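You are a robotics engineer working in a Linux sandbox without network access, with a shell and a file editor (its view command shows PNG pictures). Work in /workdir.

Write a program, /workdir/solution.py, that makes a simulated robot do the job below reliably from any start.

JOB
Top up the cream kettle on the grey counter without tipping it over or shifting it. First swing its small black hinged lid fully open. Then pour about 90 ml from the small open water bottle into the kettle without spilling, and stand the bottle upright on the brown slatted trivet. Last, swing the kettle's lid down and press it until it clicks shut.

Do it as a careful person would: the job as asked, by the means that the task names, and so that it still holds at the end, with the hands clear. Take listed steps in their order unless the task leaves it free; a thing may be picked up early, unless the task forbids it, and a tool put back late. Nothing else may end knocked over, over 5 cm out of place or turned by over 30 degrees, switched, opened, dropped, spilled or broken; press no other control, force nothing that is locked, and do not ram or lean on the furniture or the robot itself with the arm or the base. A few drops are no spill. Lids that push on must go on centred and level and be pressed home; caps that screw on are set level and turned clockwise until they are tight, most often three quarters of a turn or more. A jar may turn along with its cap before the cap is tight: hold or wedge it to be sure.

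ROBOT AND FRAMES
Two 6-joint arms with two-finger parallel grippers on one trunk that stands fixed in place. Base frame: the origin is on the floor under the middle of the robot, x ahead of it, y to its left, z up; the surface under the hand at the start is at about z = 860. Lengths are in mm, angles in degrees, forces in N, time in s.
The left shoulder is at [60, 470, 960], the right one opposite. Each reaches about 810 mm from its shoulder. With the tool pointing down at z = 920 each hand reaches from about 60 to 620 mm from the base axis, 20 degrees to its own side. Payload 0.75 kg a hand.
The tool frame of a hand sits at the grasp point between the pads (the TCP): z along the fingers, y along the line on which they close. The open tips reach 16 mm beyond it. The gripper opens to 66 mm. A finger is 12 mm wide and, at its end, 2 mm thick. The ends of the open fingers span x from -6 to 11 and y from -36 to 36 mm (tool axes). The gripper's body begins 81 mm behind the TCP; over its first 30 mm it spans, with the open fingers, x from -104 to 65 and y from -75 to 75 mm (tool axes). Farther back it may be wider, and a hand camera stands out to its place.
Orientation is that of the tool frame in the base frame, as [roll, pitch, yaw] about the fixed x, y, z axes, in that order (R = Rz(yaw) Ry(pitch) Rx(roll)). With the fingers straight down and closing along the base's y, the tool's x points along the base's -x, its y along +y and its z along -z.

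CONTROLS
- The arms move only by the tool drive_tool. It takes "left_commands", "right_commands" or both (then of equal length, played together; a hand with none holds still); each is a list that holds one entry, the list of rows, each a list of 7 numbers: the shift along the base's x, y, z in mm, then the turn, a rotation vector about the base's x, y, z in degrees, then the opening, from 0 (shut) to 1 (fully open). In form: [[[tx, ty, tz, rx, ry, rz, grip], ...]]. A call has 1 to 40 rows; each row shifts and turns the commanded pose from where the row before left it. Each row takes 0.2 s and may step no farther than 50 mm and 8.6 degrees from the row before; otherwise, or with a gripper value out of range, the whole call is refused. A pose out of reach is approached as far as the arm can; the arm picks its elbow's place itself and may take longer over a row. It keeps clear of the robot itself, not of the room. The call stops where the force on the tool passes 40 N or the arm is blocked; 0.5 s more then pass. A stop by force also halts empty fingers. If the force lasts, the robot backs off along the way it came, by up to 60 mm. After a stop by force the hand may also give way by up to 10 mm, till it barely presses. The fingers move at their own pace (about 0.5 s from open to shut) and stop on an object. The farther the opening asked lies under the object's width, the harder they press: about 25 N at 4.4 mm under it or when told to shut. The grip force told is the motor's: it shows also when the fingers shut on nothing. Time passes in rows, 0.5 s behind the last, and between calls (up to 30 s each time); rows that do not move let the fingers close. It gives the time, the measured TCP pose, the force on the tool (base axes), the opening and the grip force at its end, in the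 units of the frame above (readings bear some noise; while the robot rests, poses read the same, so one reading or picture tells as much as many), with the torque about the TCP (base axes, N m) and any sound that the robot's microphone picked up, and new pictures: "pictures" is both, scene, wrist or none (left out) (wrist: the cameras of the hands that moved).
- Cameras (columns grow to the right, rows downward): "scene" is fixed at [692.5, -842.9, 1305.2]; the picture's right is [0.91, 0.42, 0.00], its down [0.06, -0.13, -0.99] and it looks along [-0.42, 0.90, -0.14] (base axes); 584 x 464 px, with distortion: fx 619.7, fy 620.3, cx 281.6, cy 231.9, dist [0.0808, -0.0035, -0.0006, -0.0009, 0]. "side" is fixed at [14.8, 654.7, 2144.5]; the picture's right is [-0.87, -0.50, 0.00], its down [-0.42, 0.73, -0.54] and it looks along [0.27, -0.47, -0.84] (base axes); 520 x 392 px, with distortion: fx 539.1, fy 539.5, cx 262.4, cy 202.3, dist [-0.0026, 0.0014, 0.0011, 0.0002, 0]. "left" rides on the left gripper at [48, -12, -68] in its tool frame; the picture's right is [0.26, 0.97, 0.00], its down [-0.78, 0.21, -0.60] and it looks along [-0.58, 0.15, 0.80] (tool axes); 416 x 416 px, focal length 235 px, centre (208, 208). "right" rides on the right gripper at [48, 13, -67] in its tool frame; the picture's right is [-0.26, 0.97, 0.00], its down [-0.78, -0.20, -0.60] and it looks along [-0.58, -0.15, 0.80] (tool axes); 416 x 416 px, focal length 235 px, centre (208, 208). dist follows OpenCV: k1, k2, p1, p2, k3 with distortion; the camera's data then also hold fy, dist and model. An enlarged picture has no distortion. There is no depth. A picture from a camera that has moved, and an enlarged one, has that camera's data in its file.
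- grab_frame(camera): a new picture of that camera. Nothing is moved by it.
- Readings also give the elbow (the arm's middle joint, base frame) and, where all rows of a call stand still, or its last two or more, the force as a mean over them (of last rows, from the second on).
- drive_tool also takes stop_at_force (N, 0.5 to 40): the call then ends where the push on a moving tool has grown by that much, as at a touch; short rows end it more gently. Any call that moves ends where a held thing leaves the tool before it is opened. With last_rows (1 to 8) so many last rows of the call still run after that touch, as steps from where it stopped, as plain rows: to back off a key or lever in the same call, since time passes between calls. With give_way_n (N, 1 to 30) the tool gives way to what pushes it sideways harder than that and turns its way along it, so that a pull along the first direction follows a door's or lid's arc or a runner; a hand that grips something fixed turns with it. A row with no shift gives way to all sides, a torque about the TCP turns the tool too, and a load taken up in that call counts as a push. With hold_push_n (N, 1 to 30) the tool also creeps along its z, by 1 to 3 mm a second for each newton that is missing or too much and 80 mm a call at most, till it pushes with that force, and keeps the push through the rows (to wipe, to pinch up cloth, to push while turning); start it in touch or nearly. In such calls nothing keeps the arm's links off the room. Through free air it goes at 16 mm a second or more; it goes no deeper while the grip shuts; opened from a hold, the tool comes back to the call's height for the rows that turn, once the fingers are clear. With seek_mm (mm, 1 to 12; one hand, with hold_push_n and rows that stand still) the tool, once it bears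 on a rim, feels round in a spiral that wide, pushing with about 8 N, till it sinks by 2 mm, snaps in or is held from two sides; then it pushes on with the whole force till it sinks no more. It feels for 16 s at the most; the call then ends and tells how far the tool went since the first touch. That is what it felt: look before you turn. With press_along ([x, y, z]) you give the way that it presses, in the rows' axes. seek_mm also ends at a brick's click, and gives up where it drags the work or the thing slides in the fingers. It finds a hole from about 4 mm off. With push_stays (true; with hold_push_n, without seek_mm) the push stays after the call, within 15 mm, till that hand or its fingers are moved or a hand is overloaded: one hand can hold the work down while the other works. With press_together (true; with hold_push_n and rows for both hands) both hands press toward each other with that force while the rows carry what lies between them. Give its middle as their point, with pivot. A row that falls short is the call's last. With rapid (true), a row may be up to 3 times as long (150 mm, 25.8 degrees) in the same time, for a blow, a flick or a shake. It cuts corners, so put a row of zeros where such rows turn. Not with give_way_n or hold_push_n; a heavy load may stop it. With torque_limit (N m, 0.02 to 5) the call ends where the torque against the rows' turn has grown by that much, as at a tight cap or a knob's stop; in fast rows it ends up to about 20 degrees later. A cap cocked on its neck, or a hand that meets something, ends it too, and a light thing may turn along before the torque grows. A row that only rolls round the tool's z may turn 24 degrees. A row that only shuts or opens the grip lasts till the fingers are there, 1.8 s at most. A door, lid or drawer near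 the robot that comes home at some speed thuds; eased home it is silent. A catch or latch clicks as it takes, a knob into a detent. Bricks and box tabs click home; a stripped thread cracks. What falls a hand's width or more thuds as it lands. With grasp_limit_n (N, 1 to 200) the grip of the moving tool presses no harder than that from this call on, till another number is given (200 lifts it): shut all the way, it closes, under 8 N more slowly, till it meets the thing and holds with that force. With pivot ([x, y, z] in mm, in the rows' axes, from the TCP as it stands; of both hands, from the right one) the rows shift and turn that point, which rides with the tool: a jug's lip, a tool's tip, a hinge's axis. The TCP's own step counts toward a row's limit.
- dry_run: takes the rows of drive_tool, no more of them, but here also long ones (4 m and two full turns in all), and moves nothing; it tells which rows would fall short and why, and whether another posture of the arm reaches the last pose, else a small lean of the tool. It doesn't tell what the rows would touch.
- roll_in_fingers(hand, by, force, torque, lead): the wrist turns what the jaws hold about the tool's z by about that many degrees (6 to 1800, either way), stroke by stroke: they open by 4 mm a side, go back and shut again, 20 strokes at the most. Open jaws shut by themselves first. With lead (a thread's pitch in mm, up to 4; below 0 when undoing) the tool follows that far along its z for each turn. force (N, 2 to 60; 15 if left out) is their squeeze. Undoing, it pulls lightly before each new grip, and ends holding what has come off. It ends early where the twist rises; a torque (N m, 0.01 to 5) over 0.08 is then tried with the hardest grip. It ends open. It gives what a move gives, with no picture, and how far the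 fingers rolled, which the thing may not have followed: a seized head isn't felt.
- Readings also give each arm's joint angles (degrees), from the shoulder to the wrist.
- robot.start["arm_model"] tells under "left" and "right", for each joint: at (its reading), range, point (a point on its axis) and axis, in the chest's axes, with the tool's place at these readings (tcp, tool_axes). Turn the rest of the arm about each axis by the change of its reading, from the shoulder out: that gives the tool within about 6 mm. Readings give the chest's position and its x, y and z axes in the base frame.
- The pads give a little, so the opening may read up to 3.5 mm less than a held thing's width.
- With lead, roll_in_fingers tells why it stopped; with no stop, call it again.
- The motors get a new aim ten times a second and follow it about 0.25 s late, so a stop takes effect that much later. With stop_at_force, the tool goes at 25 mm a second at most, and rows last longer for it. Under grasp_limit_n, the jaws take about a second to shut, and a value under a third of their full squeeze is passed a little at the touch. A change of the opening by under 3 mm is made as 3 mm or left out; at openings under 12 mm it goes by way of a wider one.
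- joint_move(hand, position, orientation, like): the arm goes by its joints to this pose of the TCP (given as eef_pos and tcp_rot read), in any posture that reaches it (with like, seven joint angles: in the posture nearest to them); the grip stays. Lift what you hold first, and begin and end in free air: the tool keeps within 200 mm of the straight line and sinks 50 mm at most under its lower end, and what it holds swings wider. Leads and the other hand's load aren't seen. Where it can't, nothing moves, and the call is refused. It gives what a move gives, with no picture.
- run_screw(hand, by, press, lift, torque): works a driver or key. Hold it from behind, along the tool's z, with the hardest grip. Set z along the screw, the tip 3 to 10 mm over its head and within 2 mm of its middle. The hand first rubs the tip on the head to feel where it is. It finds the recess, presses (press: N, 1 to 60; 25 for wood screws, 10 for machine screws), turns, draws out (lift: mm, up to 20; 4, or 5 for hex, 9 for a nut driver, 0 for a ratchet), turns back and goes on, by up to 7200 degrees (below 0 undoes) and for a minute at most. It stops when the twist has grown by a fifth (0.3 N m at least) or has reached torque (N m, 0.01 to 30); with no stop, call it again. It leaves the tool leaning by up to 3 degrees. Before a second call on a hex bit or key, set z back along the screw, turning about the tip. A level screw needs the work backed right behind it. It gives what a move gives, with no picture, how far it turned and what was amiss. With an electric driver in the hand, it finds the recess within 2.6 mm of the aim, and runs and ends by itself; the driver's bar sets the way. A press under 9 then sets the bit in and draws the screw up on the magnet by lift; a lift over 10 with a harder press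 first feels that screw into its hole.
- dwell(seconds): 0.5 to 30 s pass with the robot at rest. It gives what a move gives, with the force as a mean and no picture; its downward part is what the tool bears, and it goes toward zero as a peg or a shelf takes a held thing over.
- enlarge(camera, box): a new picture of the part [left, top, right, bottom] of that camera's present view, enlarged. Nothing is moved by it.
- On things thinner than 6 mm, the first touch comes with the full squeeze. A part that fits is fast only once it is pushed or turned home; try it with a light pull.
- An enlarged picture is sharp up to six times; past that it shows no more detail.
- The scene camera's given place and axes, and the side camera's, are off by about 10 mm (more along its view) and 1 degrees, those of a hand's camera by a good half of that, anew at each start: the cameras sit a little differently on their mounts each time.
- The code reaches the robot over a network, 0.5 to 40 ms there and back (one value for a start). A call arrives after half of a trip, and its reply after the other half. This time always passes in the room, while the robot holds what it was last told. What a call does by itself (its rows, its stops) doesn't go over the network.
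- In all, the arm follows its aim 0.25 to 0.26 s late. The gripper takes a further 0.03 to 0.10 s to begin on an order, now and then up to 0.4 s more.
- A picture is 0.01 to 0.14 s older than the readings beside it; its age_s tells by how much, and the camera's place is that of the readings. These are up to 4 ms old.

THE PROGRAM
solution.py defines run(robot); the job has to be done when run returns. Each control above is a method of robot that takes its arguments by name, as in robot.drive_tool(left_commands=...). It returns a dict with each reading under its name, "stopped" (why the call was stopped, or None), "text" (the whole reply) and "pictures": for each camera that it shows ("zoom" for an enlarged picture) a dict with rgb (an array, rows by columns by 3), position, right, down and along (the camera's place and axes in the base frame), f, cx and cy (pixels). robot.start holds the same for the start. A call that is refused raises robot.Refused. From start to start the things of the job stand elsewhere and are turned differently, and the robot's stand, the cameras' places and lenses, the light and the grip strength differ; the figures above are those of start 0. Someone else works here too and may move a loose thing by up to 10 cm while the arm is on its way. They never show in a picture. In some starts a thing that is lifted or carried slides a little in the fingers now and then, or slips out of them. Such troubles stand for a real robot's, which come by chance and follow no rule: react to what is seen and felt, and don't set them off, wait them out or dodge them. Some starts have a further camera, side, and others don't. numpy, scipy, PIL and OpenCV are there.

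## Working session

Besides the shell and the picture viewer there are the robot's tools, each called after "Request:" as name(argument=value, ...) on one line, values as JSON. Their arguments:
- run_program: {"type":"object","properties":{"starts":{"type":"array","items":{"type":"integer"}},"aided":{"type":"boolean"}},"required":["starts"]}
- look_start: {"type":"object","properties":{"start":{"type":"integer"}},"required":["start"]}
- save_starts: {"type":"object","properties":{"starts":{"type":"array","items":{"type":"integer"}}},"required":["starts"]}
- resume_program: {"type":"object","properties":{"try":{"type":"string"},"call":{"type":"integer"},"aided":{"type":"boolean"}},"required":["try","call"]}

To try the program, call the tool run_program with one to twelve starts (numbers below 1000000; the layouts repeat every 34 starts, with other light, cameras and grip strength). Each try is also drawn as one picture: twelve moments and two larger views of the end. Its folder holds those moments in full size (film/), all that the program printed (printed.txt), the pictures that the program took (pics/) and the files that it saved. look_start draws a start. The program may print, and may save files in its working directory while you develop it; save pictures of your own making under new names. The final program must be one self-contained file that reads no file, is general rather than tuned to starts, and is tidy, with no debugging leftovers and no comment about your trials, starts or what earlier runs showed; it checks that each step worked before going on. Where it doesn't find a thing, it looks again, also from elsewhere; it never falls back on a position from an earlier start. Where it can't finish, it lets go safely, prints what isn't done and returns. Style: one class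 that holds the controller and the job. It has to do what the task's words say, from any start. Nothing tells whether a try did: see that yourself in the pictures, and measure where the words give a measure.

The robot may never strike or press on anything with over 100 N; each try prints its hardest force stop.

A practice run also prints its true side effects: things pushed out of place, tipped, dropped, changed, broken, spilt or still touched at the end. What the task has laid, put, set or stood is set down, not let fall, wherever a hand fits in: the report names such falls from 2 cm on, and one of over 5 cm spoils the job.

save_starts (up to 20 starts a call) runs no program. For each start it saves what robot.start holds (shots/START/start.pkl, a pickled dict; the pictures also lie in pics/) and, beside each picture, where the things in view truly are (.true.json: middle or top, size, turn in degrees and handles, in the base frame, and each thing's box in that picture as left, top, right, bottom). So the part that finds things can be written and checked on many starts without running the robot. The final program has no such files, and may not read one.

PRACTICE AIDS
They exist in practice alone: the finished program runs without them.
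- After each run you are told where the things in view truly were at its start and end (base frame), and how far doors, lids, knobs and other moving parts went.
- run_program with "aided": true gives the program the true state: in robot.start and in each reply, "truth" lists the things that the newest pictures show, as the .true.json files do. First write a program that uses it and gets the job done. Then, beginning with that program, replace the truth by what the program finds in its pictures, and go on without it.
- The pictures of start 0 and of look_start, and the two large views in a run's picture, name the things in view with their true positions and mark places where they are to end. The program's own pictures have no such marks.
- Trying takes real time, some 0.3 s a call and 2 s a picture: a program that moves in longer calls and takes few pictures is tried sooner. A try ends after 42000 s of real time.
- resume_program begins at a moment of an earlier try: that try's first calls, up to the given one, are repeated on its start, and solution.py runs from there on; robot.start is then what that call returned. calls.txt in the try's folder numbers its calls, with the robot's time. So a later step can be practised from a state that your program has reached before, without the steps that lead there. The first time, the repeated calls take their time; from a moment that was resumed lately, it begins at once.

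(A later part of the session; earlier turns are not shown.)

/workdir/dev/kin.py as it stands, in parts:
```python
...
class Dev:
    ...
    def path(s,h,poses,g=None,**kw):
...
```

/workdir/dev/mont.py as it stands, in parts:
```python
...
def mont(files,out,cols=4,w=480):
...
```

Request:
run_program(starts=[22,56,90], aided=true)

```text
start 22: the program ran to its end; ended at 43 s after 43 calls; force stops 0; side effects: kettle lid is still touched; kettle is still touched; kettle lid does not stay where it was left; picture: runs/015_start22/film.png
truly, at the start (base frame, mm): kettle lid middle [435.0, -45.0, 1059.0], turned to -0.0 degrees (shut 0.0, open 82.0); small water bottle middle [364.0, 156.0, 964.0], turned 170.0 degrees; kettle middle [435.0, -73.0, 958.0], turned -89.0 degrees; metal trivet middle [308.0, 282.0, 864.0], turned 178.0 degrees; paper cup middle [360.0, 650.0, 890.0], turned 0.0 degrees; coffee cup middle [526.0, -510.0, 888.0], turned -110.0 degrees; coffee pot middle [489.0, -672.0, 918.0], turned -110.0 degrees; bottle cap middle [500.0, 785.0, 1159.0], turned -10.0 degrees; plastic beaker middle [500.0, 785.0, 1145.0], turned 5.0 degrees; bottle cap middle [550.0, 380.0, 867.0], turned 0.0 degrees; right hot plate heat dial middle [603.0, -565.0, 903.0], turned to 210.0 degrees (shut 210.0, open 0.0); tall water bottle middle [500.0, 785.0, 1006.0], turned -10.0 degrees; left hot plate heat dial middle [603.0, -335.0, 903.0], turned to 210.0 degrees (shut 210.0, open 0.0); wide glazed door handle middle [395.0, -868.0, 994.0], turned to -0.0 degrees (shut 0.0, open 35.0)
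truly, at the end (base frame, mm): kettle lid middle [437.0, -37.0, 1065.0], turned to 3.4 degrees (shut 0.0, open 82.0); small water bottle middle [364.0, 156.0, 964.0], turned 170.0 degrees; kettle middle [437.0, -69.0, 962.0], turned -88.0 degrees; metal trivet middle [308.0, 282.0, 864.0], turned 178.0 degrees; kettle switch middle [340.0, -99.0, 888.0], turned to 0.0 degrees (shut 0.0, open 14.0); tea tin lid middle [775.0, 100.0, 979.0], turned -90.0 degrees; tea tin middle [775.0, 100.0, 921.0], turned -90.0 degrees; standing mirror middle [746.0, 273.0, 1084.0], turned -92.0 degrees; left hot plate heat dial middle [603.0, -335.0, 903.0], turned to 210.0 degrees (shut 210.0, open 0.0); kettle base middle [766.0, -96.0, 871.0], turned 60.0 degrees; bottle cap middle [550.0, 380.0, 867.0], turned 0.0 degrees
truly, parts that move: kettle lid turns from 0 (shut) to 82 (open) degrees: -0 at the start, -0 to 3.4 on the way, 3.4 at the end; right hot plate heat dial turns from 210 (shut) to 0 (open) degrees: 210 at the start, 210 to 210 on the way, 210 at the end; left hot plate heat dial turns from 210 (shut) to 0 (open) degrees: 210 at the start, 210 to 210 on the way, 210 at the end; wide glazed door handle turns from 0 (shut) to 35 (open) degrees: -0 at the start, -0 to -0 on the way, -0 at the end; kettle switch turns from 0 (shut) to 14 (open) degrees: -0 at the start, -0 to -0 on the way, 0 at the end

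start 56: the program ran to its end; ended at 40 s after 40 calls; force stops 0; side effects: kettle lid is still touched; kettle is still touched; kettle lid does not stay where it was left; picture: runs/015_start56/film.png
truly, at the start (base frame, mm): kettle lid middle [435.0, -45.0, 1059.0], turned to -0.0 degrees (shut 0.0, open 82.0); small water bottle middle [364.0, 156.0, 964.0], turned 170.0 degrees; kettle middle [435.0, -73.0, 958.0], turned -89.0 degrees; metal trivet middle [308.0, 282.0, 864.0], turned 178.0 degrees; paper cup middle [360.0, 650.0, 890.0], turned 0.0 degrees; coffee cup middle [526.0, -510.0, 888.0], turned -110.0 degrees; coffee pot middle [489.0, -672.0, 918.0], turned -110.0 degrees; bottle cap middle [500.0, 785.0, 1159.0], turned -10.0 degrees; plastic beaker middle [500.0, 785.0, 1145.0], turned 5.0 degrees; bottle cap middle [550.0, 380.0, 867.0], turned 0.0 degrees; right hot plate heat dial middle [603.0, -565.0, 903.0], turned to 210.0 degrees (shut 210.0, open 0.0); tall water bottle middle [500.0, 785.0, 1006.0], turned -10.0 degrees; left hot plate heat dial middle [603.0, -335.0, 903.0], turned to 210.0 degrees (shut 210.0, open 0.0)
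truly, at the end (base frame, mm): kettle lid middle [435.0, -40.0, 1066.0], turned to 5.2 degrees (shut 0.0, open 82.0); small water bottle middle [364.0, 156.0, 964.0], turned 170.0 degrees; kettle middle [436.0, -70.0, 961.0], turned -88.0 degrees; metal trivet middle [308.0, 282.0, 864.0], turned 178.0 degrees; kettle switch middle [341.0, -100.0, 885.0], turned to 0.0 degrees (shut 0.0, open 14.0); tea tin lid middle [775.0, 100.0, 979.0], turned -90.0 degrees; tea tin middle [775.0, 100.0, 921.0], turned -90.0 degrees; standing mirror middle [746.0, 273.0, 1084.0], turned -92.0 degrees; left hot plate heat dial middle [603.0, -335.0, 903.0], turned to 210.0 degrees (shut 210.0, open 0.0); kettle base middle [766.0, -96.0, 871.0], turned 60.0 degrees; bottle cap middle [550.0, 380.0, 867.0], turned 0.0 degrees
truly, parts that move: kettle lid turns from 0 (shut) to 82 (open) degrees: -0 at the start, -0 to 5.2 on the way, 5.2 at the end; right hot plate heat dial turns from 210 (shut) to 0 (open) degrees: 210 at the start, 210 to 210 on the way, 210 at the end; left hot plate heat dial turns from 210 (shut) to 0 (open) degrees: 210 at the start, 210 to 210 on the way, 210 at the end; kettle switch turns from 0 (shut) to 14 (open) degrees: -0 at the start, -0 to -0 on the way, 0 at the end; near wall cupboard door turns from 0 (shut) to 100 (open) degrees: 0 at the start, 0 to 0 on the way, 0 at the end

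start 90: the program ran to its end; ended at 44 s after 46 calls; force stops 0; side effects: kettle lid is still touched; kettle is still touched; kettle lid does not stay where it was left; picture: runs/015_start90/film.png
truly, at the start (base frame, mm): kettle lid middle [435.0, -45.0, 1059.0], turned to -0.0 degrees (shut 0.0, open 82.0); small water bottle middle [364.0, 156.0, 964.0], turned 170.0 degrees; kettle middle [435.0, -73.0, 958.0], turned -89.0 degrees; metal trivet middle [308.0, 282.0, 864.0], turned 178.0 degrees; paper cup middle [360.0, 650.0, 890.0], turned 0.0 degrees; coffee cup middle [526.0, -510.0, 888.0], turned -110.0 degrees; coffee pot middle [489.0, -672.0, 918.0], turned -110.0 degrees; bottle cap middle [500.0, 785.0, 1159.0], turned -10.0 degrees; plastic beaker middle [500.0, 785.0, 1145.0], turned 5.0 degrees; bottle cap middle [550.0, 380.0, 867.0], turned 0.0 degrees; right hot plate heat dial middle [603.0, -565.0, 903.0], turned to 210.0 degrees (shut 210.0, open 0.0); tall water bottle middle [500.0, 785.0, 1006.0], turned -10.0 degrees; left hot plate heat dial middle [603.0, -335.0, 903.0], turned to 210.0 degrees (shut 210.0, open 0.0)
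truly, at the end (base frame, mm): kettle lid middle [439.0, -36.0, 1064.0], turned to 2.8 degrees (shut 0.0, open 82.0); small water bottle middle [364.0, 156.0, 964.0], turned 170.0 degrees; kettle middle [440.0, -68.0, 962.0], turned -86.0 degrees; metal trivet middle [308.0, 282.0, 864.0], turned 178.0 degrees; kettle switch middle [345.0, -102.0, 888.0], turned to 0.0 degrees (shut 0.0, open 14.0); tea tin lid middle [775.0, 100.0, 979.0], turned -90.0 degrees; tea tin middle [775.0, 100.0, 921.0], turned -90.0 degrees; standing mirror middle [746.0, 273.0, 1084.0], turned -92.0 degrees; left hot plate heat dial middle [603.0, -335.0, 903.0], turned to 210.0 degrees (shut 210.0, open 0.0); bottle cap middle [550.0, 380.0, 867.0], turned 0.0 degrees; kettle base middle [766.0, -96.0, 871.0], turned 60.0 degrees
truly, parts that move: kettle lid turns from 0 (shut) to 82 (open) degrees: -0 at the start, -0 to 2.8 on the way, 2.8 at the end; right hot plate heat dial turns from 210 (shut) to 0 (open) degrees: 210 at the start, 210 to 210 on the way, 210 at the end; left hot plate heat dial turns from 210 (shut) to 0 (open) degrees: 210 at the start, 210 to 210 on the way, 210 at the end; kettle switch turns from 0 (shut) to 14 (open) degrees: -0 at the start, -0 to -0 on the way, 0 at the end; near wall cupboard door turns from 0 (shut) to 100 (open) degrees: 0 at the start, 0 to 0 on the way, 0 at the end
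```

```bash
cd /workdir; for s in 22 56 90; do sed -n '/hold/,$p' runs/015_start$s/dev.txt; done
```

```text
[21 26s] hold [-1.47 -1.3   2.11] [ 0.1   2.    1.77  0.76  2.39 -1.21]
[25 29s] True 1.9295622089966886
[26 29s] near 0.6229058504104614 26.162044525146484 [-0.05  2.97  4.44]
[33 37s] F [-6.3, -9.5, -0.2] T [0.28, -0.15, 0.06] op 22.8 gf 32.9
[43 43s] RESULT 1.0/0.1 2.0/0.1 2.6/0.2 3.6/0.3 3.8/0.5 4.8/0.6 5.7/0.8 5.5/1.8 4.5/5.2 (3.4, array([-1.98,  2.02,  2.  ]), 2, -88.0)
[22 26s] hold [-2.19 -0.4   2.12] [-0.    2.01  1.8  -1.24  2.2   0.68]
[25 28s] True 1.475772208246867
[32 35s] F [-1.4, -1.3, -5.1] T [0.29, -0.36, 0.01] op 22.4 gf 33.1
[40 40s] RESULT 0.2/0.0 1.5/0.0 2.6/0.0 4.1/0.2 5.1/0.2 5.2/0.6 3.6/7.0 (5.2, array([-1.,  1.,  1.]), 1, -88.0)
[22 26s] hold [-2.43 -0.66  2.2 ] [-0.2   2.12  1.73  0.71  2.3  -1.09]
[27 30s] True 1.787150872432457
[28 30s] near 0.5343129634857178 22.441144943237305 [-0.89 -0.25  1.83]
[37 39s] F [-5.6, -8.7, -0.2] T [0.17, 0.08, 0.15] op 22.8 gf 33.5
[46 44s] RESULT 1.0/-0.2 3.6/-0.1 4.3/0.1 4.5/0.2 5.0/0.3 6.1/0.2 6.7/0.4 3.1/4.3 (2.8, array([-1.96,  3.03,  2.  ]), 2, -86.0)
```

```bash
cd /workdir; ls runs/014_start0/pics | grep right.png | tr '\n' ' '; ls runs/014_start3/pics | grep right.png | tr '\n' ' '; python3 - <<'EOF'
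import cv2,glob,numpy as np,sys
sys.path.insert(0,'dev'); from mont import mont
a=sorted(glob.glob('runs/014_start0/pics/*right.png')); b=sorted(glob.glob('runs/014_start3/pics/*right.png')); c=sorted(glob.glob('runs/015_start22/pics/*left.png'))
g=lambda f:(255*(cv2.imread(f)/255.)**.55).astype(np.uint8)
mont([g(a[6]),g(a[-2]),g(b[-1]),g(c[-2]),g(c[-1]),g(b[-6])],'/tmp/m.png',3,400)
EOF
```

```text
000_right.png 002_right.png 004_right.png 007_right.png 009_right.png 013_right.png 024_right.png 026_right.png 029_right.png 031_right.png 033_right.png 035_right.png 037_right.png 039_right.png 041_right.png 044_right.png 046_right.png 048_right.png 050_right.png 052_right.png 054_right.png 056_right.png 059_right.png 061_right.png 000_right.png 002_right.png 004_right.png 007_right.png 009_right.png 015_right.png 022_right.png 024_right.png 026_right.png 028_right.png 031_right.png 035_right.png 040_right.png 044_right.png 049_right.png 053_right.png 058_right.png 062_right.png 068_right.png 072_right.png 075_right.png 079_right.png 082_right.png 086_right.png 088_right.png 
```

View /tmp/m.png

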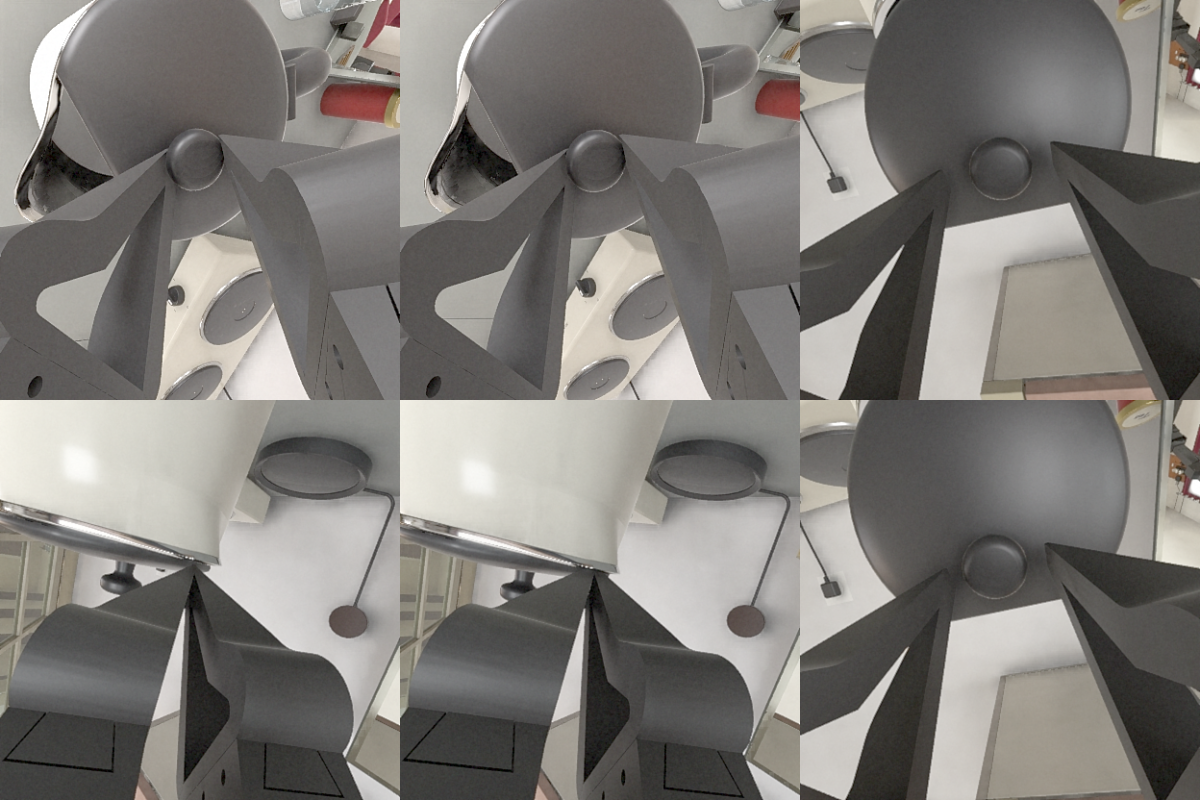

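```bash
cd /workdir; ls; wc -l src/* dev/*; cat src/10_head.py
```

```text
dev
pics
runs
shots
solution.py
src
start0
  221 src/10_head.py
  230 src/20_shapes.py
  261 src/30_ctl.py
  150 src/40_see.py
    3 dev/build.sh
   56 dev/dbg.py
   19 dev/e1.py
   22 dev/e2.py
   13 dev/e3.py
   17 dev/e4.py
   18 dev/f1.py
   45 dev/f2.py
   25 dev/f3.py
   42 dev/f4.py
  113 dev/kin.py
   15 dev/mont.py
   26 dev/off.py
   21 dev/rect.py
  136 dev/trk.py
   33 dev/x1.py
   20 dev/x2.py
 1486 total
"""Tops up a kettle: opens its lid, pours 90 ml from a bottle, puts the bottle on a trivet, shuts the lid.

All sensing is done with the two hand cameras. Outline models of the fingers, the kettle and the
bottle are fitted to their pictures; the fits place the things and also calibrate the arms.
Lengths are in mm and angles in degrees.
"""
import math
import warnings
from functools import partial

import cv2
import numpy as np
from scipy.spatial.transform import Rotation

POUR_ML = 90.0
COUNTER_Z = 860.0
UP = np.array([0.0, 0.0, 1.0])

HANDS = ("left", "right")
OTHER = {"left": "right", "right": "left"}
JOINT_SIGN = {"left": np.array([-1, 1, 1, -1, 1, -1.0]), "right": np.ones(6)}
JOINT_LOW = np.array([-170, -100, 20, -168, -100, -168.0])
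JOINT_HIGH = np.array([170, 65, 165, 168, 120, 168.0])
UPPER_ARM = np.array([60.0, 0.0, 300.0])
FOREARM = 300.0
HAND_LENGTH = 199.7
FULL_OPENING = 66.0
PAD_X = 2.6                                      # the pads' middle in the tool frame

# Kettle frame: origin under the body's axis, x toward the handle.
HINGE = np.array([58.0, 0.0, 199.0])
KNOB = np.array([-16.0, 0.0, 222.4])
RIM_Z = 196.0
LID_OPEN = 82.0

# Bottle frame: origin under its axis. Outer radius by height.
BOTTLE_Z = np.array([0.0, 5.0, 127.0, 138.0, 145.0, 160.0, 190.0, 208.0])
BOTTLE_R = np.array([28.0, 31.0, 31.0, 30.2, 28.6, 23.2, 13.5, 13.5])
TRIVET_TOP = 8.0

LIGHT, DARK, ORANGE, LINE = range(4)             # what lies on the inner side of an outline


# ---------------------------------------------------------------- geometry

def vec(*values):
    return np.array(values, float)


def unit(v):
    v = np.asarray(v, float)
    return v / np.maximum(np.linalg.norm(v, axis=-1, keepdims=True), 1e-9)


def dot(a, b):
    return np.sum(np.asarray(a) * b, axis=-1)


def turn(axis, angle):
    """Rotation matrices about a coordinate axis (0, 1 or 2), for one angle or an array of them."""
    angle = np.radians(angle)
    i, j = (axis + 1) % 3, (axis + 2) % 3
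    R = np.zeros(np.shape(angle) + (3, 3))
    R[..., axis, axis] = 1
    R[..., i, i] = R[..., j, j] = np.cos(angle)
    R[..., j, i] = np.sin(angle)
    R[..., i, j] = -np.sin(angle)
    return R


def from_rotvec(v):
    return Rotation.from_rotvec(v, degrees=True).as_matrix()


def to_rotvec(R):
    return Rotation.from_matrix(R).as_rotvec(degrees=True)


def apply(R, v):
    return np.einsum("...ij,...j->...i", R, v)


def transpose(R):
    return np.swapaxes(R, -1, -2)


def swing(a, b):
    """The shortest rotation that takes direction a to direction b."""
    axis = np.cross(unit(a), unit(b))
    return from_rotvec(unit(axis) * math.degrees(math.atan2(np.linalg.norm(axis), unit(a) @ unit(b))))


def heading(v):
    return np.degrees(np.arctan2(v[..., 1], v[..., 0]))


def direction(azimuth, elevation=0.0):
    a, e = np.broadcast_arrays(np.radians(azimuth), np.radians(elevation))
    return np.stack([np.cos(a) * np.cos(e), np.sin(a) * np.cos(e), np.sin(e)], -1)


def wrap(angle):
    return (angle + 180.0) % 360.0 - 180.0


def grid(*axes):
    """All combinations of the given values, one flat array for each axis."""
    return [a.ravel().astype(float) for a in np.meshgrid(*axes, indexing="ij")]


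def lid_pose(angle):
    """Rotation and shift that take points of the shut lid to the lid at this angle (kettle frame)."""
    R = turn(1, angle)
    return R, HINGE - apply(R, HINGE)


# ---------------------------------------------------------------- arm model

def forward(shoulder, q):
    """Tool position and rotation, elbow and wrist for joint angles q (..., 6)."""
    q = np.asarray(q, float)
    base = turn(2, q[..., 0])
    elbow = shoulder + apply(base @ turn(1, q[..., 1]), UPPER_ARM)
    fore = base @ turn(1, q[..., 1] + q[..., 2])
    wrist = elbow + FOREARM * fore[..., 2]
    R = fore @ turn(2, q[..., 3]) @ turn(1, q[..., 4]) @ turn(2, q[..., 5])
    return wrist + HAND_LENGTH * R[..., 2], R, elbow, wrist


def inverse(shoulder, p, R, branch):
    """Joint angles for tool poses; branch is the sign of the wrist's bend. NaN where out of reach."""
    w = p - HAND_LENGTH * R[..., 2] - shoulder
    d, upper = np.linalg.norm(w, axis=-1), np.linalg.norm(UPPER_ARM)
    crank = math.degrees(math.atan2(UPPER_ARM[0], UPPER_ARM[2]))
    with np.errstate(invalid="ignore"):
        lift = np.degrees(np.arccos((upper ** 2 + d ** 2 - FOREARM ** 2) / (2 * upper * d)))
        bend = np.degrees(np.arccos((d ** 2 - upper ** 2 - FOREARM ** 2) / (2 * upper * FOREARM)))
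    q1 = heading(w)
    q2 = np.degrees(np.arctan2(np.hypot(w[..., 0], w[..., 1]), w[..., 2])) - lift - crank
    q3 = bend + crank
    M = transpose(turn(2, q1) @ turn(1, q2 + q3)) @ R
    q4 = np.degrees(np.arctan2(branch * M[..., 1, 2], branch * M[..., 0, 2]))
    q5 = branch * np.degrees(np.arccos(np.clip(M[..., 2, 2], -1, 1)))
    q6 = np.degrees(np.arctan2(branch * M[..., 2, 1], -branch * M[..., 2, 0]))
    return np.stack([q1, q2, q3, q4, q5, q6], -1)


def joint_room(q):
    """How far the joints are from their nearest limit; negative where beyond it or out of reach."""
    return np.nan_to_num(np.minimum(q - JOINT_LOW, JOINT_HIGH - q).min(-1), nan=-99.0)


def gravity_load(q, payload=0.0):
    """Torque of gravity on each joint, in N m."""
    p, R, elbow, wrist = forward(np.zeros(3), q)
    base = turn(2, q[0])
    fore = base @ turn(1, q[1] + q[2])
    axes = np.array([UP, base[:, 1], base[:, 1], fore[:, 2], (fore @ turn(2, q[3]))[:, 1], R[:, 2]])
    pivots = np.array([0 * UP, 0 * UP, elbow, wrist, wrist, wrist])
    masses = ((0.8, 0.68 * elbow, 1), (0.73, elbow + 0.57 * (wrist - elbow), 2),
              (0.72, wrist + R @ vec(-10, 0, 91), 5), (payload, p, 5))
    return sum(dot(np.cross(centre - pivots, -9.81e-3 * mass * UP), axes) * (np.arange(6) <= last)
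               for mass, centre, last in masses)


def hand_spheres(opening):
    """Spheres (x, y, z, radius) in the tool frame that cover the fingers, then the rest of the hand."""
    fingers = []
    for side in (1, -1):
        for back in (1, 12, 24, 38, 52, 66, 80):
            k, y = min(back, 66), opening / 2
            fingers += [(-1 - 0.34 * k, side * (y + 2 + 0.09 * k), 16 - back, 2),
                        (6.5 + 0.24 * k, side * (y + 2 + 0.09 * k), 16 - back, 2),
                        (PAD_X, side * (y + 1 + 0.38 * k), 16 - back, 2)]
    body = [(x, y, -97, 19) for x in (-13, 13) for y in (-60, -30, 0, 30, 60)]
    body += [(52, -10, -78, 15), (52, 10, -78, 15), (-85, 0, -122, 40), (-42, 0, -130, 26),
             (0, 0, -130, 38), (0, 0, -165, 33), (0, 0, -200, 38)]
    return np.array(fingers, float), np.array(body, float)


def solid_distance(radial, axial):
    """Distance from a cylinder-like solid, given the distances from its wall and from its ends."""
    return np.hypot(np.maximum(radial, 0), np.maximum(axial, 0)) + np.minimum(np.maximum(radial, axial), 0)


def kettle_distance(P):
    """Distance of points in the kettle frame from its body, spout, handle, hinge and switch."""
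    x, y, z = np.moveaxis(P, -1, 0)
    parts = [solid_distance(np.hypot(x, y) - (81 - 0.105 * np.clip(z, 0, RIM_Z)), z - RIM_Z - 2),
             solid_distance(np.abs(y) - 11, np.maximum(np.abs(x - 100) - 40, np.abs(z - 114) - 79))]
    for centre, radius in (((-68, 0, 186), 14), ((62, 0, 202), 11), ((50, -85, 20), 28)):
        parts.append(np.linalg.norm(P - centre, axis=-1) - radius)
    return np.minimum.reduce(parts)


def lid_distance(P, angle, knob=True):
    """Distance of points in the kettle frame from the lid at this angle."""
    R, t = lid_pose(angle)
    P = apply(transpose(R), P - t)
    radius = np.hypot(P[..., 0], P[..., 1])
    top = 209 - 8 * np.minimum(radius / 58, 1) ** 2
    d = solid_distance(np.maximum(radius - 59, -44 - P[..., 0]), np.maximum(P[..., 2] - top, 193 - P[..., 2]))
    return np.minimum(d, np.linalg.norm(P - KNOB + 3 * UP, axis=-1) - 12) if knob else d


def bottle_distance(P):
    """Distance of points in the bottle frame from the bottle."""
    radius = np.maximum(np.interp(P[..., 2], BOTTLE_Z, BOTTLE_R), 17)
    return solid_distance(np.hypot(P[..., 0], P[..., 1]) - radius, np.abs(P[..., 2] - 104) - 104)


def room_distance(P):
    """Distance from the counter and from the zones along the walls and beside the work area."""
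    x, y, z = np.moveaxis(P, -1, 0)
    return np.minimum.reduce([
        z - COUNTER_Z - TRIVET_TOP - 4, 735 - x,
        solid_distance(520 - x, 1440 - z),
        solid_distance(np.maximum(440 - x, 520 - y), z - 1200),
        solid_distance(np.maximum(300 - x, 560 - y), z - 940),
        solid_distance(np.maximum(440 - x, y + 380), z - 985),
        solid_distance(np.hypot(x + 60, y) - 110, z - 2000)])
```

```bash
cd /workdir; cat src/20_shapes.py
```

```text
# ---------------------------------------------------------------- outline models
# Each model takes the camera's place in the thing's frame and returns outline points, their
# outward normals, the kind of each edge and whether it can be seen from there.

def ring(radius, z, angle):
    return np.stack(np.broadcast_arrays(radius * np.cos(angle), radius * np.sin(angle), z), -1)


def crease(P, tangent, outward, eye, kind, seen=True):
    N = unit(np.cross(tangent, P - eye))
    return P, N * np.where(dot(N, outward) < 0, -1, 1)[:, None], np.full(len(P), kind), np.ones(len(P), bool) & seen


def hoop(radius, z, slope, eye, kind, upward, angles, facing=0.1):
    """The near side of a level circle on a turned surface whose radius grows by slope with height."""
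    P = ring(radius, z, angles)
    seen = dot(unit(ring(1, -slope, angles)), unit(eye - P)) > facing
    return crease(P, ring(1, 0, angles + np.pi / 2), upward * ring(slope, 1, angles), eye, kind, seen)


def flanks(radius, z, slope, eye, kind):
    """Both side contours of a turned surface."""
    cosine = (radius + slope * (eye[2] - z)) / max(math.hypot(eye[0], eye[1]), 1e-6)
    half = np.arccos(np.clip(cosine, -1, 1))
    angles = math.atan2(eye[1], eye[0]) + np.r_[half, -half]
    radius, z, slope, cosine = (np.tile(a, 2) for a in np.broadcast_arrays(radius, z, slope, cosine))
    return ring(radius, z, angles), unit(ring(1, -slope, angles)), np.full(len(z), kind), np.abs(cosine) < 0.95


def around(count):
    return np.arange(count) * 2 * np.pi / count


def joined(parts):
    return [np.concatenate(column) for column in zip(*parts)]


def finger_outline(eye, opening=FULL_OPENING):
    parts, y = [], opening / 2
    for side in (1, -1):
        k, m, n = np.linspace(2, 45, 18), np.linspace(2, 36, 18), np.linspace(-1, 6.3, 8)
        lines = ((np.c_[-2.27 - 0.339 * k, side * (y + 0.088 * k), 16.66 - k], vec(-1, 0, 0)),
                 (np.c_[7.56 + 0.211 * m, side * (y + 2.12 + 0.407 * m), 16.66 - m], vec(1, side, 0)),
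                 (np.c_[n, side * y + 0 * n, 16.66 + 0 * n], UP))
        parts += [crease(P, np.gradient(P, axis=0), outward, eye, DARK) for P, outward in lines]
    return joined(parts)


def kettle_radius(z):
    s = (z - 14.6) / 179.7
    return 79.0 - 19.2 * s + 4.0 * s * (1 - s)


def handle_curve():
    def corner(a, b, c, count):
        s = np.linspace(0, 1, count, endpoint=False)[:, None]
        return (1 - s) ** 2 * a + 2 * s * (1 - s) * b + s ** 2 * c
    a, b, c, d = vec(66, 0, 175.8), vec(121.6, 0, 180.9), vec(129.2, 0, 47.9), vec(82, 0, 47.3)
    b0, b1, c0, c1 = b - 35.7 * unit(b - a), b + 35.7 * unit(c - b), c - 28.6 * unit(c - b), c + 28.6 * unit(d - c)
    return np.vstack([np.linspace(a, b0, 4, endpoint=False), corner(b0, b, b1, 9),
                      np.linspace(b1, c0, 9, endpoint=False), corner(c0, c, c1, 8), np.linspace(c1, d, 3)])


def knob_outline(eye):
    across = unit(np.cross(eye - KNOB, UP + vec(1e-6, 0, 0)))
    angles = around(16)[:, None]
    N = np.cos(angles) * across + np.sin(angles) * np.cross(across, unit(eye - KNOB))
    size = vec(11.7, 11.7, 4.0)
    P = KNOB + size * unit(size * N)
    behind = P + (P - eye) * ((P[:, 2] - 201) / np.maximum(eye[2] - P[:, 2], 1))[:, None]
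    return P, N, np.full(16, DARK), (np.hypot(behind[:, 0], behind[:, 1]) > 64) & (N[:, 2] > -0.6)


def lid_outline(eye, angle):
    """The lid's edge and its knob, at this angle (kettle frame)."""
    R, t = lid_pose(angle)
    eye = R.T @ (eye - t)
    angles = np.radians(np.linspace(-135, 135, 46))
    P, outward = ring(58.5, 199.3, angles), ring(1, 0, angles)
    view = unit(eye - P)
    seen = (np.abs(view[:, 2]) > 0.3) & ((dot(view, outward) < 0) | ((angle > 20) & (P[:, 0] < 35)))
    parts = [crease(P, ring(1, 0, angles + np.pi / 2), outward, eye, DARK, seen)]
    P, N, kind, seen = joined(parts + [knob_outline(eye)] * bool(unit(eye - KNOB)[2] > -0.2))
    return P @ R.T + t, N @ R.T, kind, seen


def kettle_outline(eye, lid=0.0):
    """lid is the lid's angle, or None to leave the lid out."""
    z = np.linspace(24, 164, 24)
    parts = [flanks(kettle_radius(z), z, kettle_radius(z + 0.5) - kettle_radius(z - 0.5), eye, LIGHT),
             hoop(79.0, 14.6, -0.08, eye, LIGHT, -1, around(60), 0.05),
             hoop(78.3, 0.6, 0.0, eye, DARK, -1, around(60), 0.05),
             hoop(59.8, 194.3, -0.1, eye, LIGHT, 1, np.radians(np.linspace(-125, 125, 44)), 0.05)]
    C = handle_curve()
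    across = np.cross(unit(np.gradient(C, axis=0)), unit(C - eye))
    for N in (unit(across), -unit(across)):
        parts.append((C + 11.1 * N, N, np.full(len(C), DARK), np.linalg.norm(across, axis=1) > 0.5))
    z, gauge = np.linspace(28, 136, 12), math.radians(-101.7)
    for side, end in ((1, 142.2), (-1, 21.6)):
        angles = gauge + side * 12.4 / kettle_radius(z)
        P = ring(kettle_radius(z), z, angles)
        parts.append(crease(P, np.gradient(P, axis=0), side * ring(1, 0, angles + np.pi / 2), eye, DARK,
                            dot(unit(ring(1, 0.1, angles)), unit(eye - P)) > 0.3))
        parts.append(hoop(kettle_radius(end), end, -0.1, eye, DARK, side,
                          gauge + vec(-8, 0, 8) / kettle_radius(end), 0.3))
    if lid is not None:
        parts.append(lid_outline(eye, lid))
    P, N, kind, seen = joined(parts)
    sight = P[:, None] + unit(eye - P)[:, None] * np.linspace(8, 260, 22)[:, None]
    inside = (np.abs(sight[..., 2] - 100) < 100) & (np.hypot(sight[..., 0], sight[..., 1]) < 76.5 - 0.1 * sight[..., 2])
    return P, N, kind, seen & ~inside.any(1)


def bottle_outline(eye):
    z = np.linspace(130, 154, 8)
    radius = partial(np.interp, xp=BOTTLE_Z, fp=BOTTLE_R)
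    parts = [hoop(31.4, 116.8, 0, eye, ORANGE, -1, around(48)), hoop(31.0, 126.9, 0, eye, ORANGE, 1, around(48)),
             hoop(24.9, 155.4, -0.4, eye, ORANGE, -1, around(36)), hoop(23.2, 159.4, -0.4, eye, ORANGE, 1, around(36)),
             flanks(31.4, np.linspace(118, 125.5, 6), 0.0, eye, ORANGE),
             flanks(radius(z), z, (radius(z + 2) - radius(z - 2)) / 4, eye, DARK),
             hoop(29.0, -0.3, 0, eye, LINE, -1, around(36), 0.25)]
    angles = around(24)
    C = ring(15.4, 191.9, angles)
    across = np.cross(ring(1, 0, angles + np.pi / 2), unit(C - eye))
    N = unit(across) * np.where(dot(across, ring(1, 0, angles)) < 0, -1, 1)[:, None]
    parts.append((C + 1.3 * N, N, np.full(24, ORANGE), np.linalg.norm(across, axis=1) > 0.2))
    return joined(parts)


# ---------------------------------------------------------------- pictures
# A view is a dict: a picture with its lens data, feature images, the camera's pose and a mask of the fingers.

def feature_images(rgb):
    smooth = cv2.GaussianBlur(np.asarray(rgb, np.float32), (0, 0), 0.7)
    grey = smooth.mean(2)
    return [grey, -grey, 1.3 * (smooth[..., 0] - smooth[..., 2]), 2.5 * (cv2.GaussianBlur(grey, (0, 0), 2.0) - grey)]


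def sample(image, uv):
    flat = (np.reshape(uv, (-1, 2)) - 0.5).astype(np.float32)
    padded = np.pad(flat, ((0, -len(flat) % 1024), (0, 0))).reshape(-1, 1024, 2)
    values = cv2.remap(image, padded, None, cv2.INTER_LINEAR, borderMode=cv2.BORDER_REPLICATE)
    return values.reshape((-1,) + image.shape[2:])[:len(flat)].reshape(np.shape(uv)[:-1] + image.shape[2:])


def pixels(view, X):
    """Pixel positions of points given in the camera's frame."""
    return X[..., :2] / np.maximum(X[..., 2:], 1.0) * view["f"] + view["centre"]


def to_camera(view, P):
    return (P - view["eye"]) @ view["axes"]


def in_picture(view, uv):
    """Whether these pixels lie in the picture and are not covered by the fingers."""
    height, width = view["free"].shape
    return ((uv > 3) & (uv < (width - 3, height - 3))).all(-1) & (sample(view["free"], uv) > 0.5)


def outline_in_view(view, model, R, t):
    """The visible outline of a model at pose R, t in the camera's frame: points, pixels, normals, kinds."""
    P, N, kind, seen = model(-R.T @ t)
    X = P @ R.T + t
    uv = pixels(view, X)
    seen = seen & (X[:, 2] > 15) & in_picture(view, uv)
    return X[seen], uv[seen], unit((N @ R.T)[seen, :2]), kind[seen]


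def edge_strength(images, uv, normal, kind, width):
    """Contrast across edges at uv (points by trials by 2), positive where it is of the expected kind."""
    strength = np.zeros(uv.shape[:2], np.float32)
    for k in np.unique(kind):
        at, step = uv[kind == k], width * normal[kind == k, None]
        strength[kind == k] = (sample(images[k], at) if k == LINE else
                               sample(images[k], at - step) - sample(images[k], at + step))
    return strength


def slide_outline(view, model, R, t, reach):
    """Slides an outline over the picture by up to reach pixels; returns its best score and that pose."""
    X, uv, normal, kind = outline_in_view(view, model, R, t)
    if len(X) < 20:
        return 0.0, R, t
    steps = np.linspace(-reach, reach, 2 * int(min(reach / 2, 16)) + 1)
    shifts, width = np.stack(grid(steps, steps), -1), max(steps[1] - steps[0], 2.0)
    images = [cv2.GaussianBlur(image, (0, 0), 0.6 * width) for image in view["images"]]
    score = np.tanh(edge_strength(images, uv[:, None] + shifts, normal, kind, width) / 25).mean(0)
    middle = (uv.mean(0) - view["centre"]) / view["f"]
    Q = swing(np.r_[middle, 1], np.r_[middle + shifts[score.argmax()] / view["f"], 1])
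    return score.max(), Q @ R, Q @ t


def fit_outline(view, model, R, t, reaches, middle, slack=(4.0, 30.0)):
    """Fits a model's pose in the camera's frame to the edges within each of the reaches (pixels) in turn.

    slack is how far the first pose may be off (degrees, mm). The result holds the pose, its
    information matrix (turn about middle in radians, then shift) and the share of edges that match.
    """
    first_R, first_middle = R, R @ middle + t
    prior = np.diag(np.repeat([math.radians(slack[0]), slack[1]], 3) ** -2.0)
    for reach in reaches:
        X, uv, normal, kind = outline_in_view(view, model, R, t)
        if len(X) < 20:
            return None
        offsets = np.arange(-reach - 0.5, reach + 0.6, 0.5)
        strength = edge_strength(view["images"], uv[:, None] + offsets[:, None] * normal[:, None], normal, kind, 1.0)
        inner = strength[:, 1:-1]
        peaks = (inner >= strength[:, :-2]) & (inner > strength[:, 2:]) & (inner > 3)
        merit = peaks * np.sqrt(np.abs(inner)) * np.exp(-0.5 * (offsets[1:-1] / reach) ** 2)
        best, rows = merit.argmax(1) + 1, np.arange(len(X))
        before, peak, after = (strength[rows, best + k] for k in (-1, 0, 1))
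        trust = peaks.any(1) * np.clip(peak / 15, 0, 1)
        gap = offsets[best] + np.clip(0.25 * (before - after) / np.minimum(before - 2 * peak + after, -1e-6), -1, 1)
        centre = R @ middle + t
        pull = view["f"] / X[:, 2:] * np.c_[normal, -dot(normal, X[:, :2] / X[:, 2:])]
        J = np.c_[np.cross(X - centre, pull), pull]
        drift = np.r_[np.radians(to_rotvec(R @ first_R.T)), centre - first_middle]
        step, scale = np.zeros(6), max(0.5, reach / 4)
        for _ in range(5):
            weight = trust / (1 + ((gap - J @ step) / scale) ** 2) ** 2 / (2 * scale) ** 2
            information = J.T @ (J * weight[:, None])
            step = np.linalg.solve(information + prior, J.T @ (weight * gap) - prior @ drift)
        R = from_rotvec(np.degrees(step[:3])) @ R
        t = centre + step[3:] - R @ middle
    matched = trust * (np.abs(gap - J @ step) < 2.2 * scale)
    return {"R": R, "t": t, "middle": middle, "information": information,
            "quality": float(matched.mean()), "support": float(matched.sum())}
```

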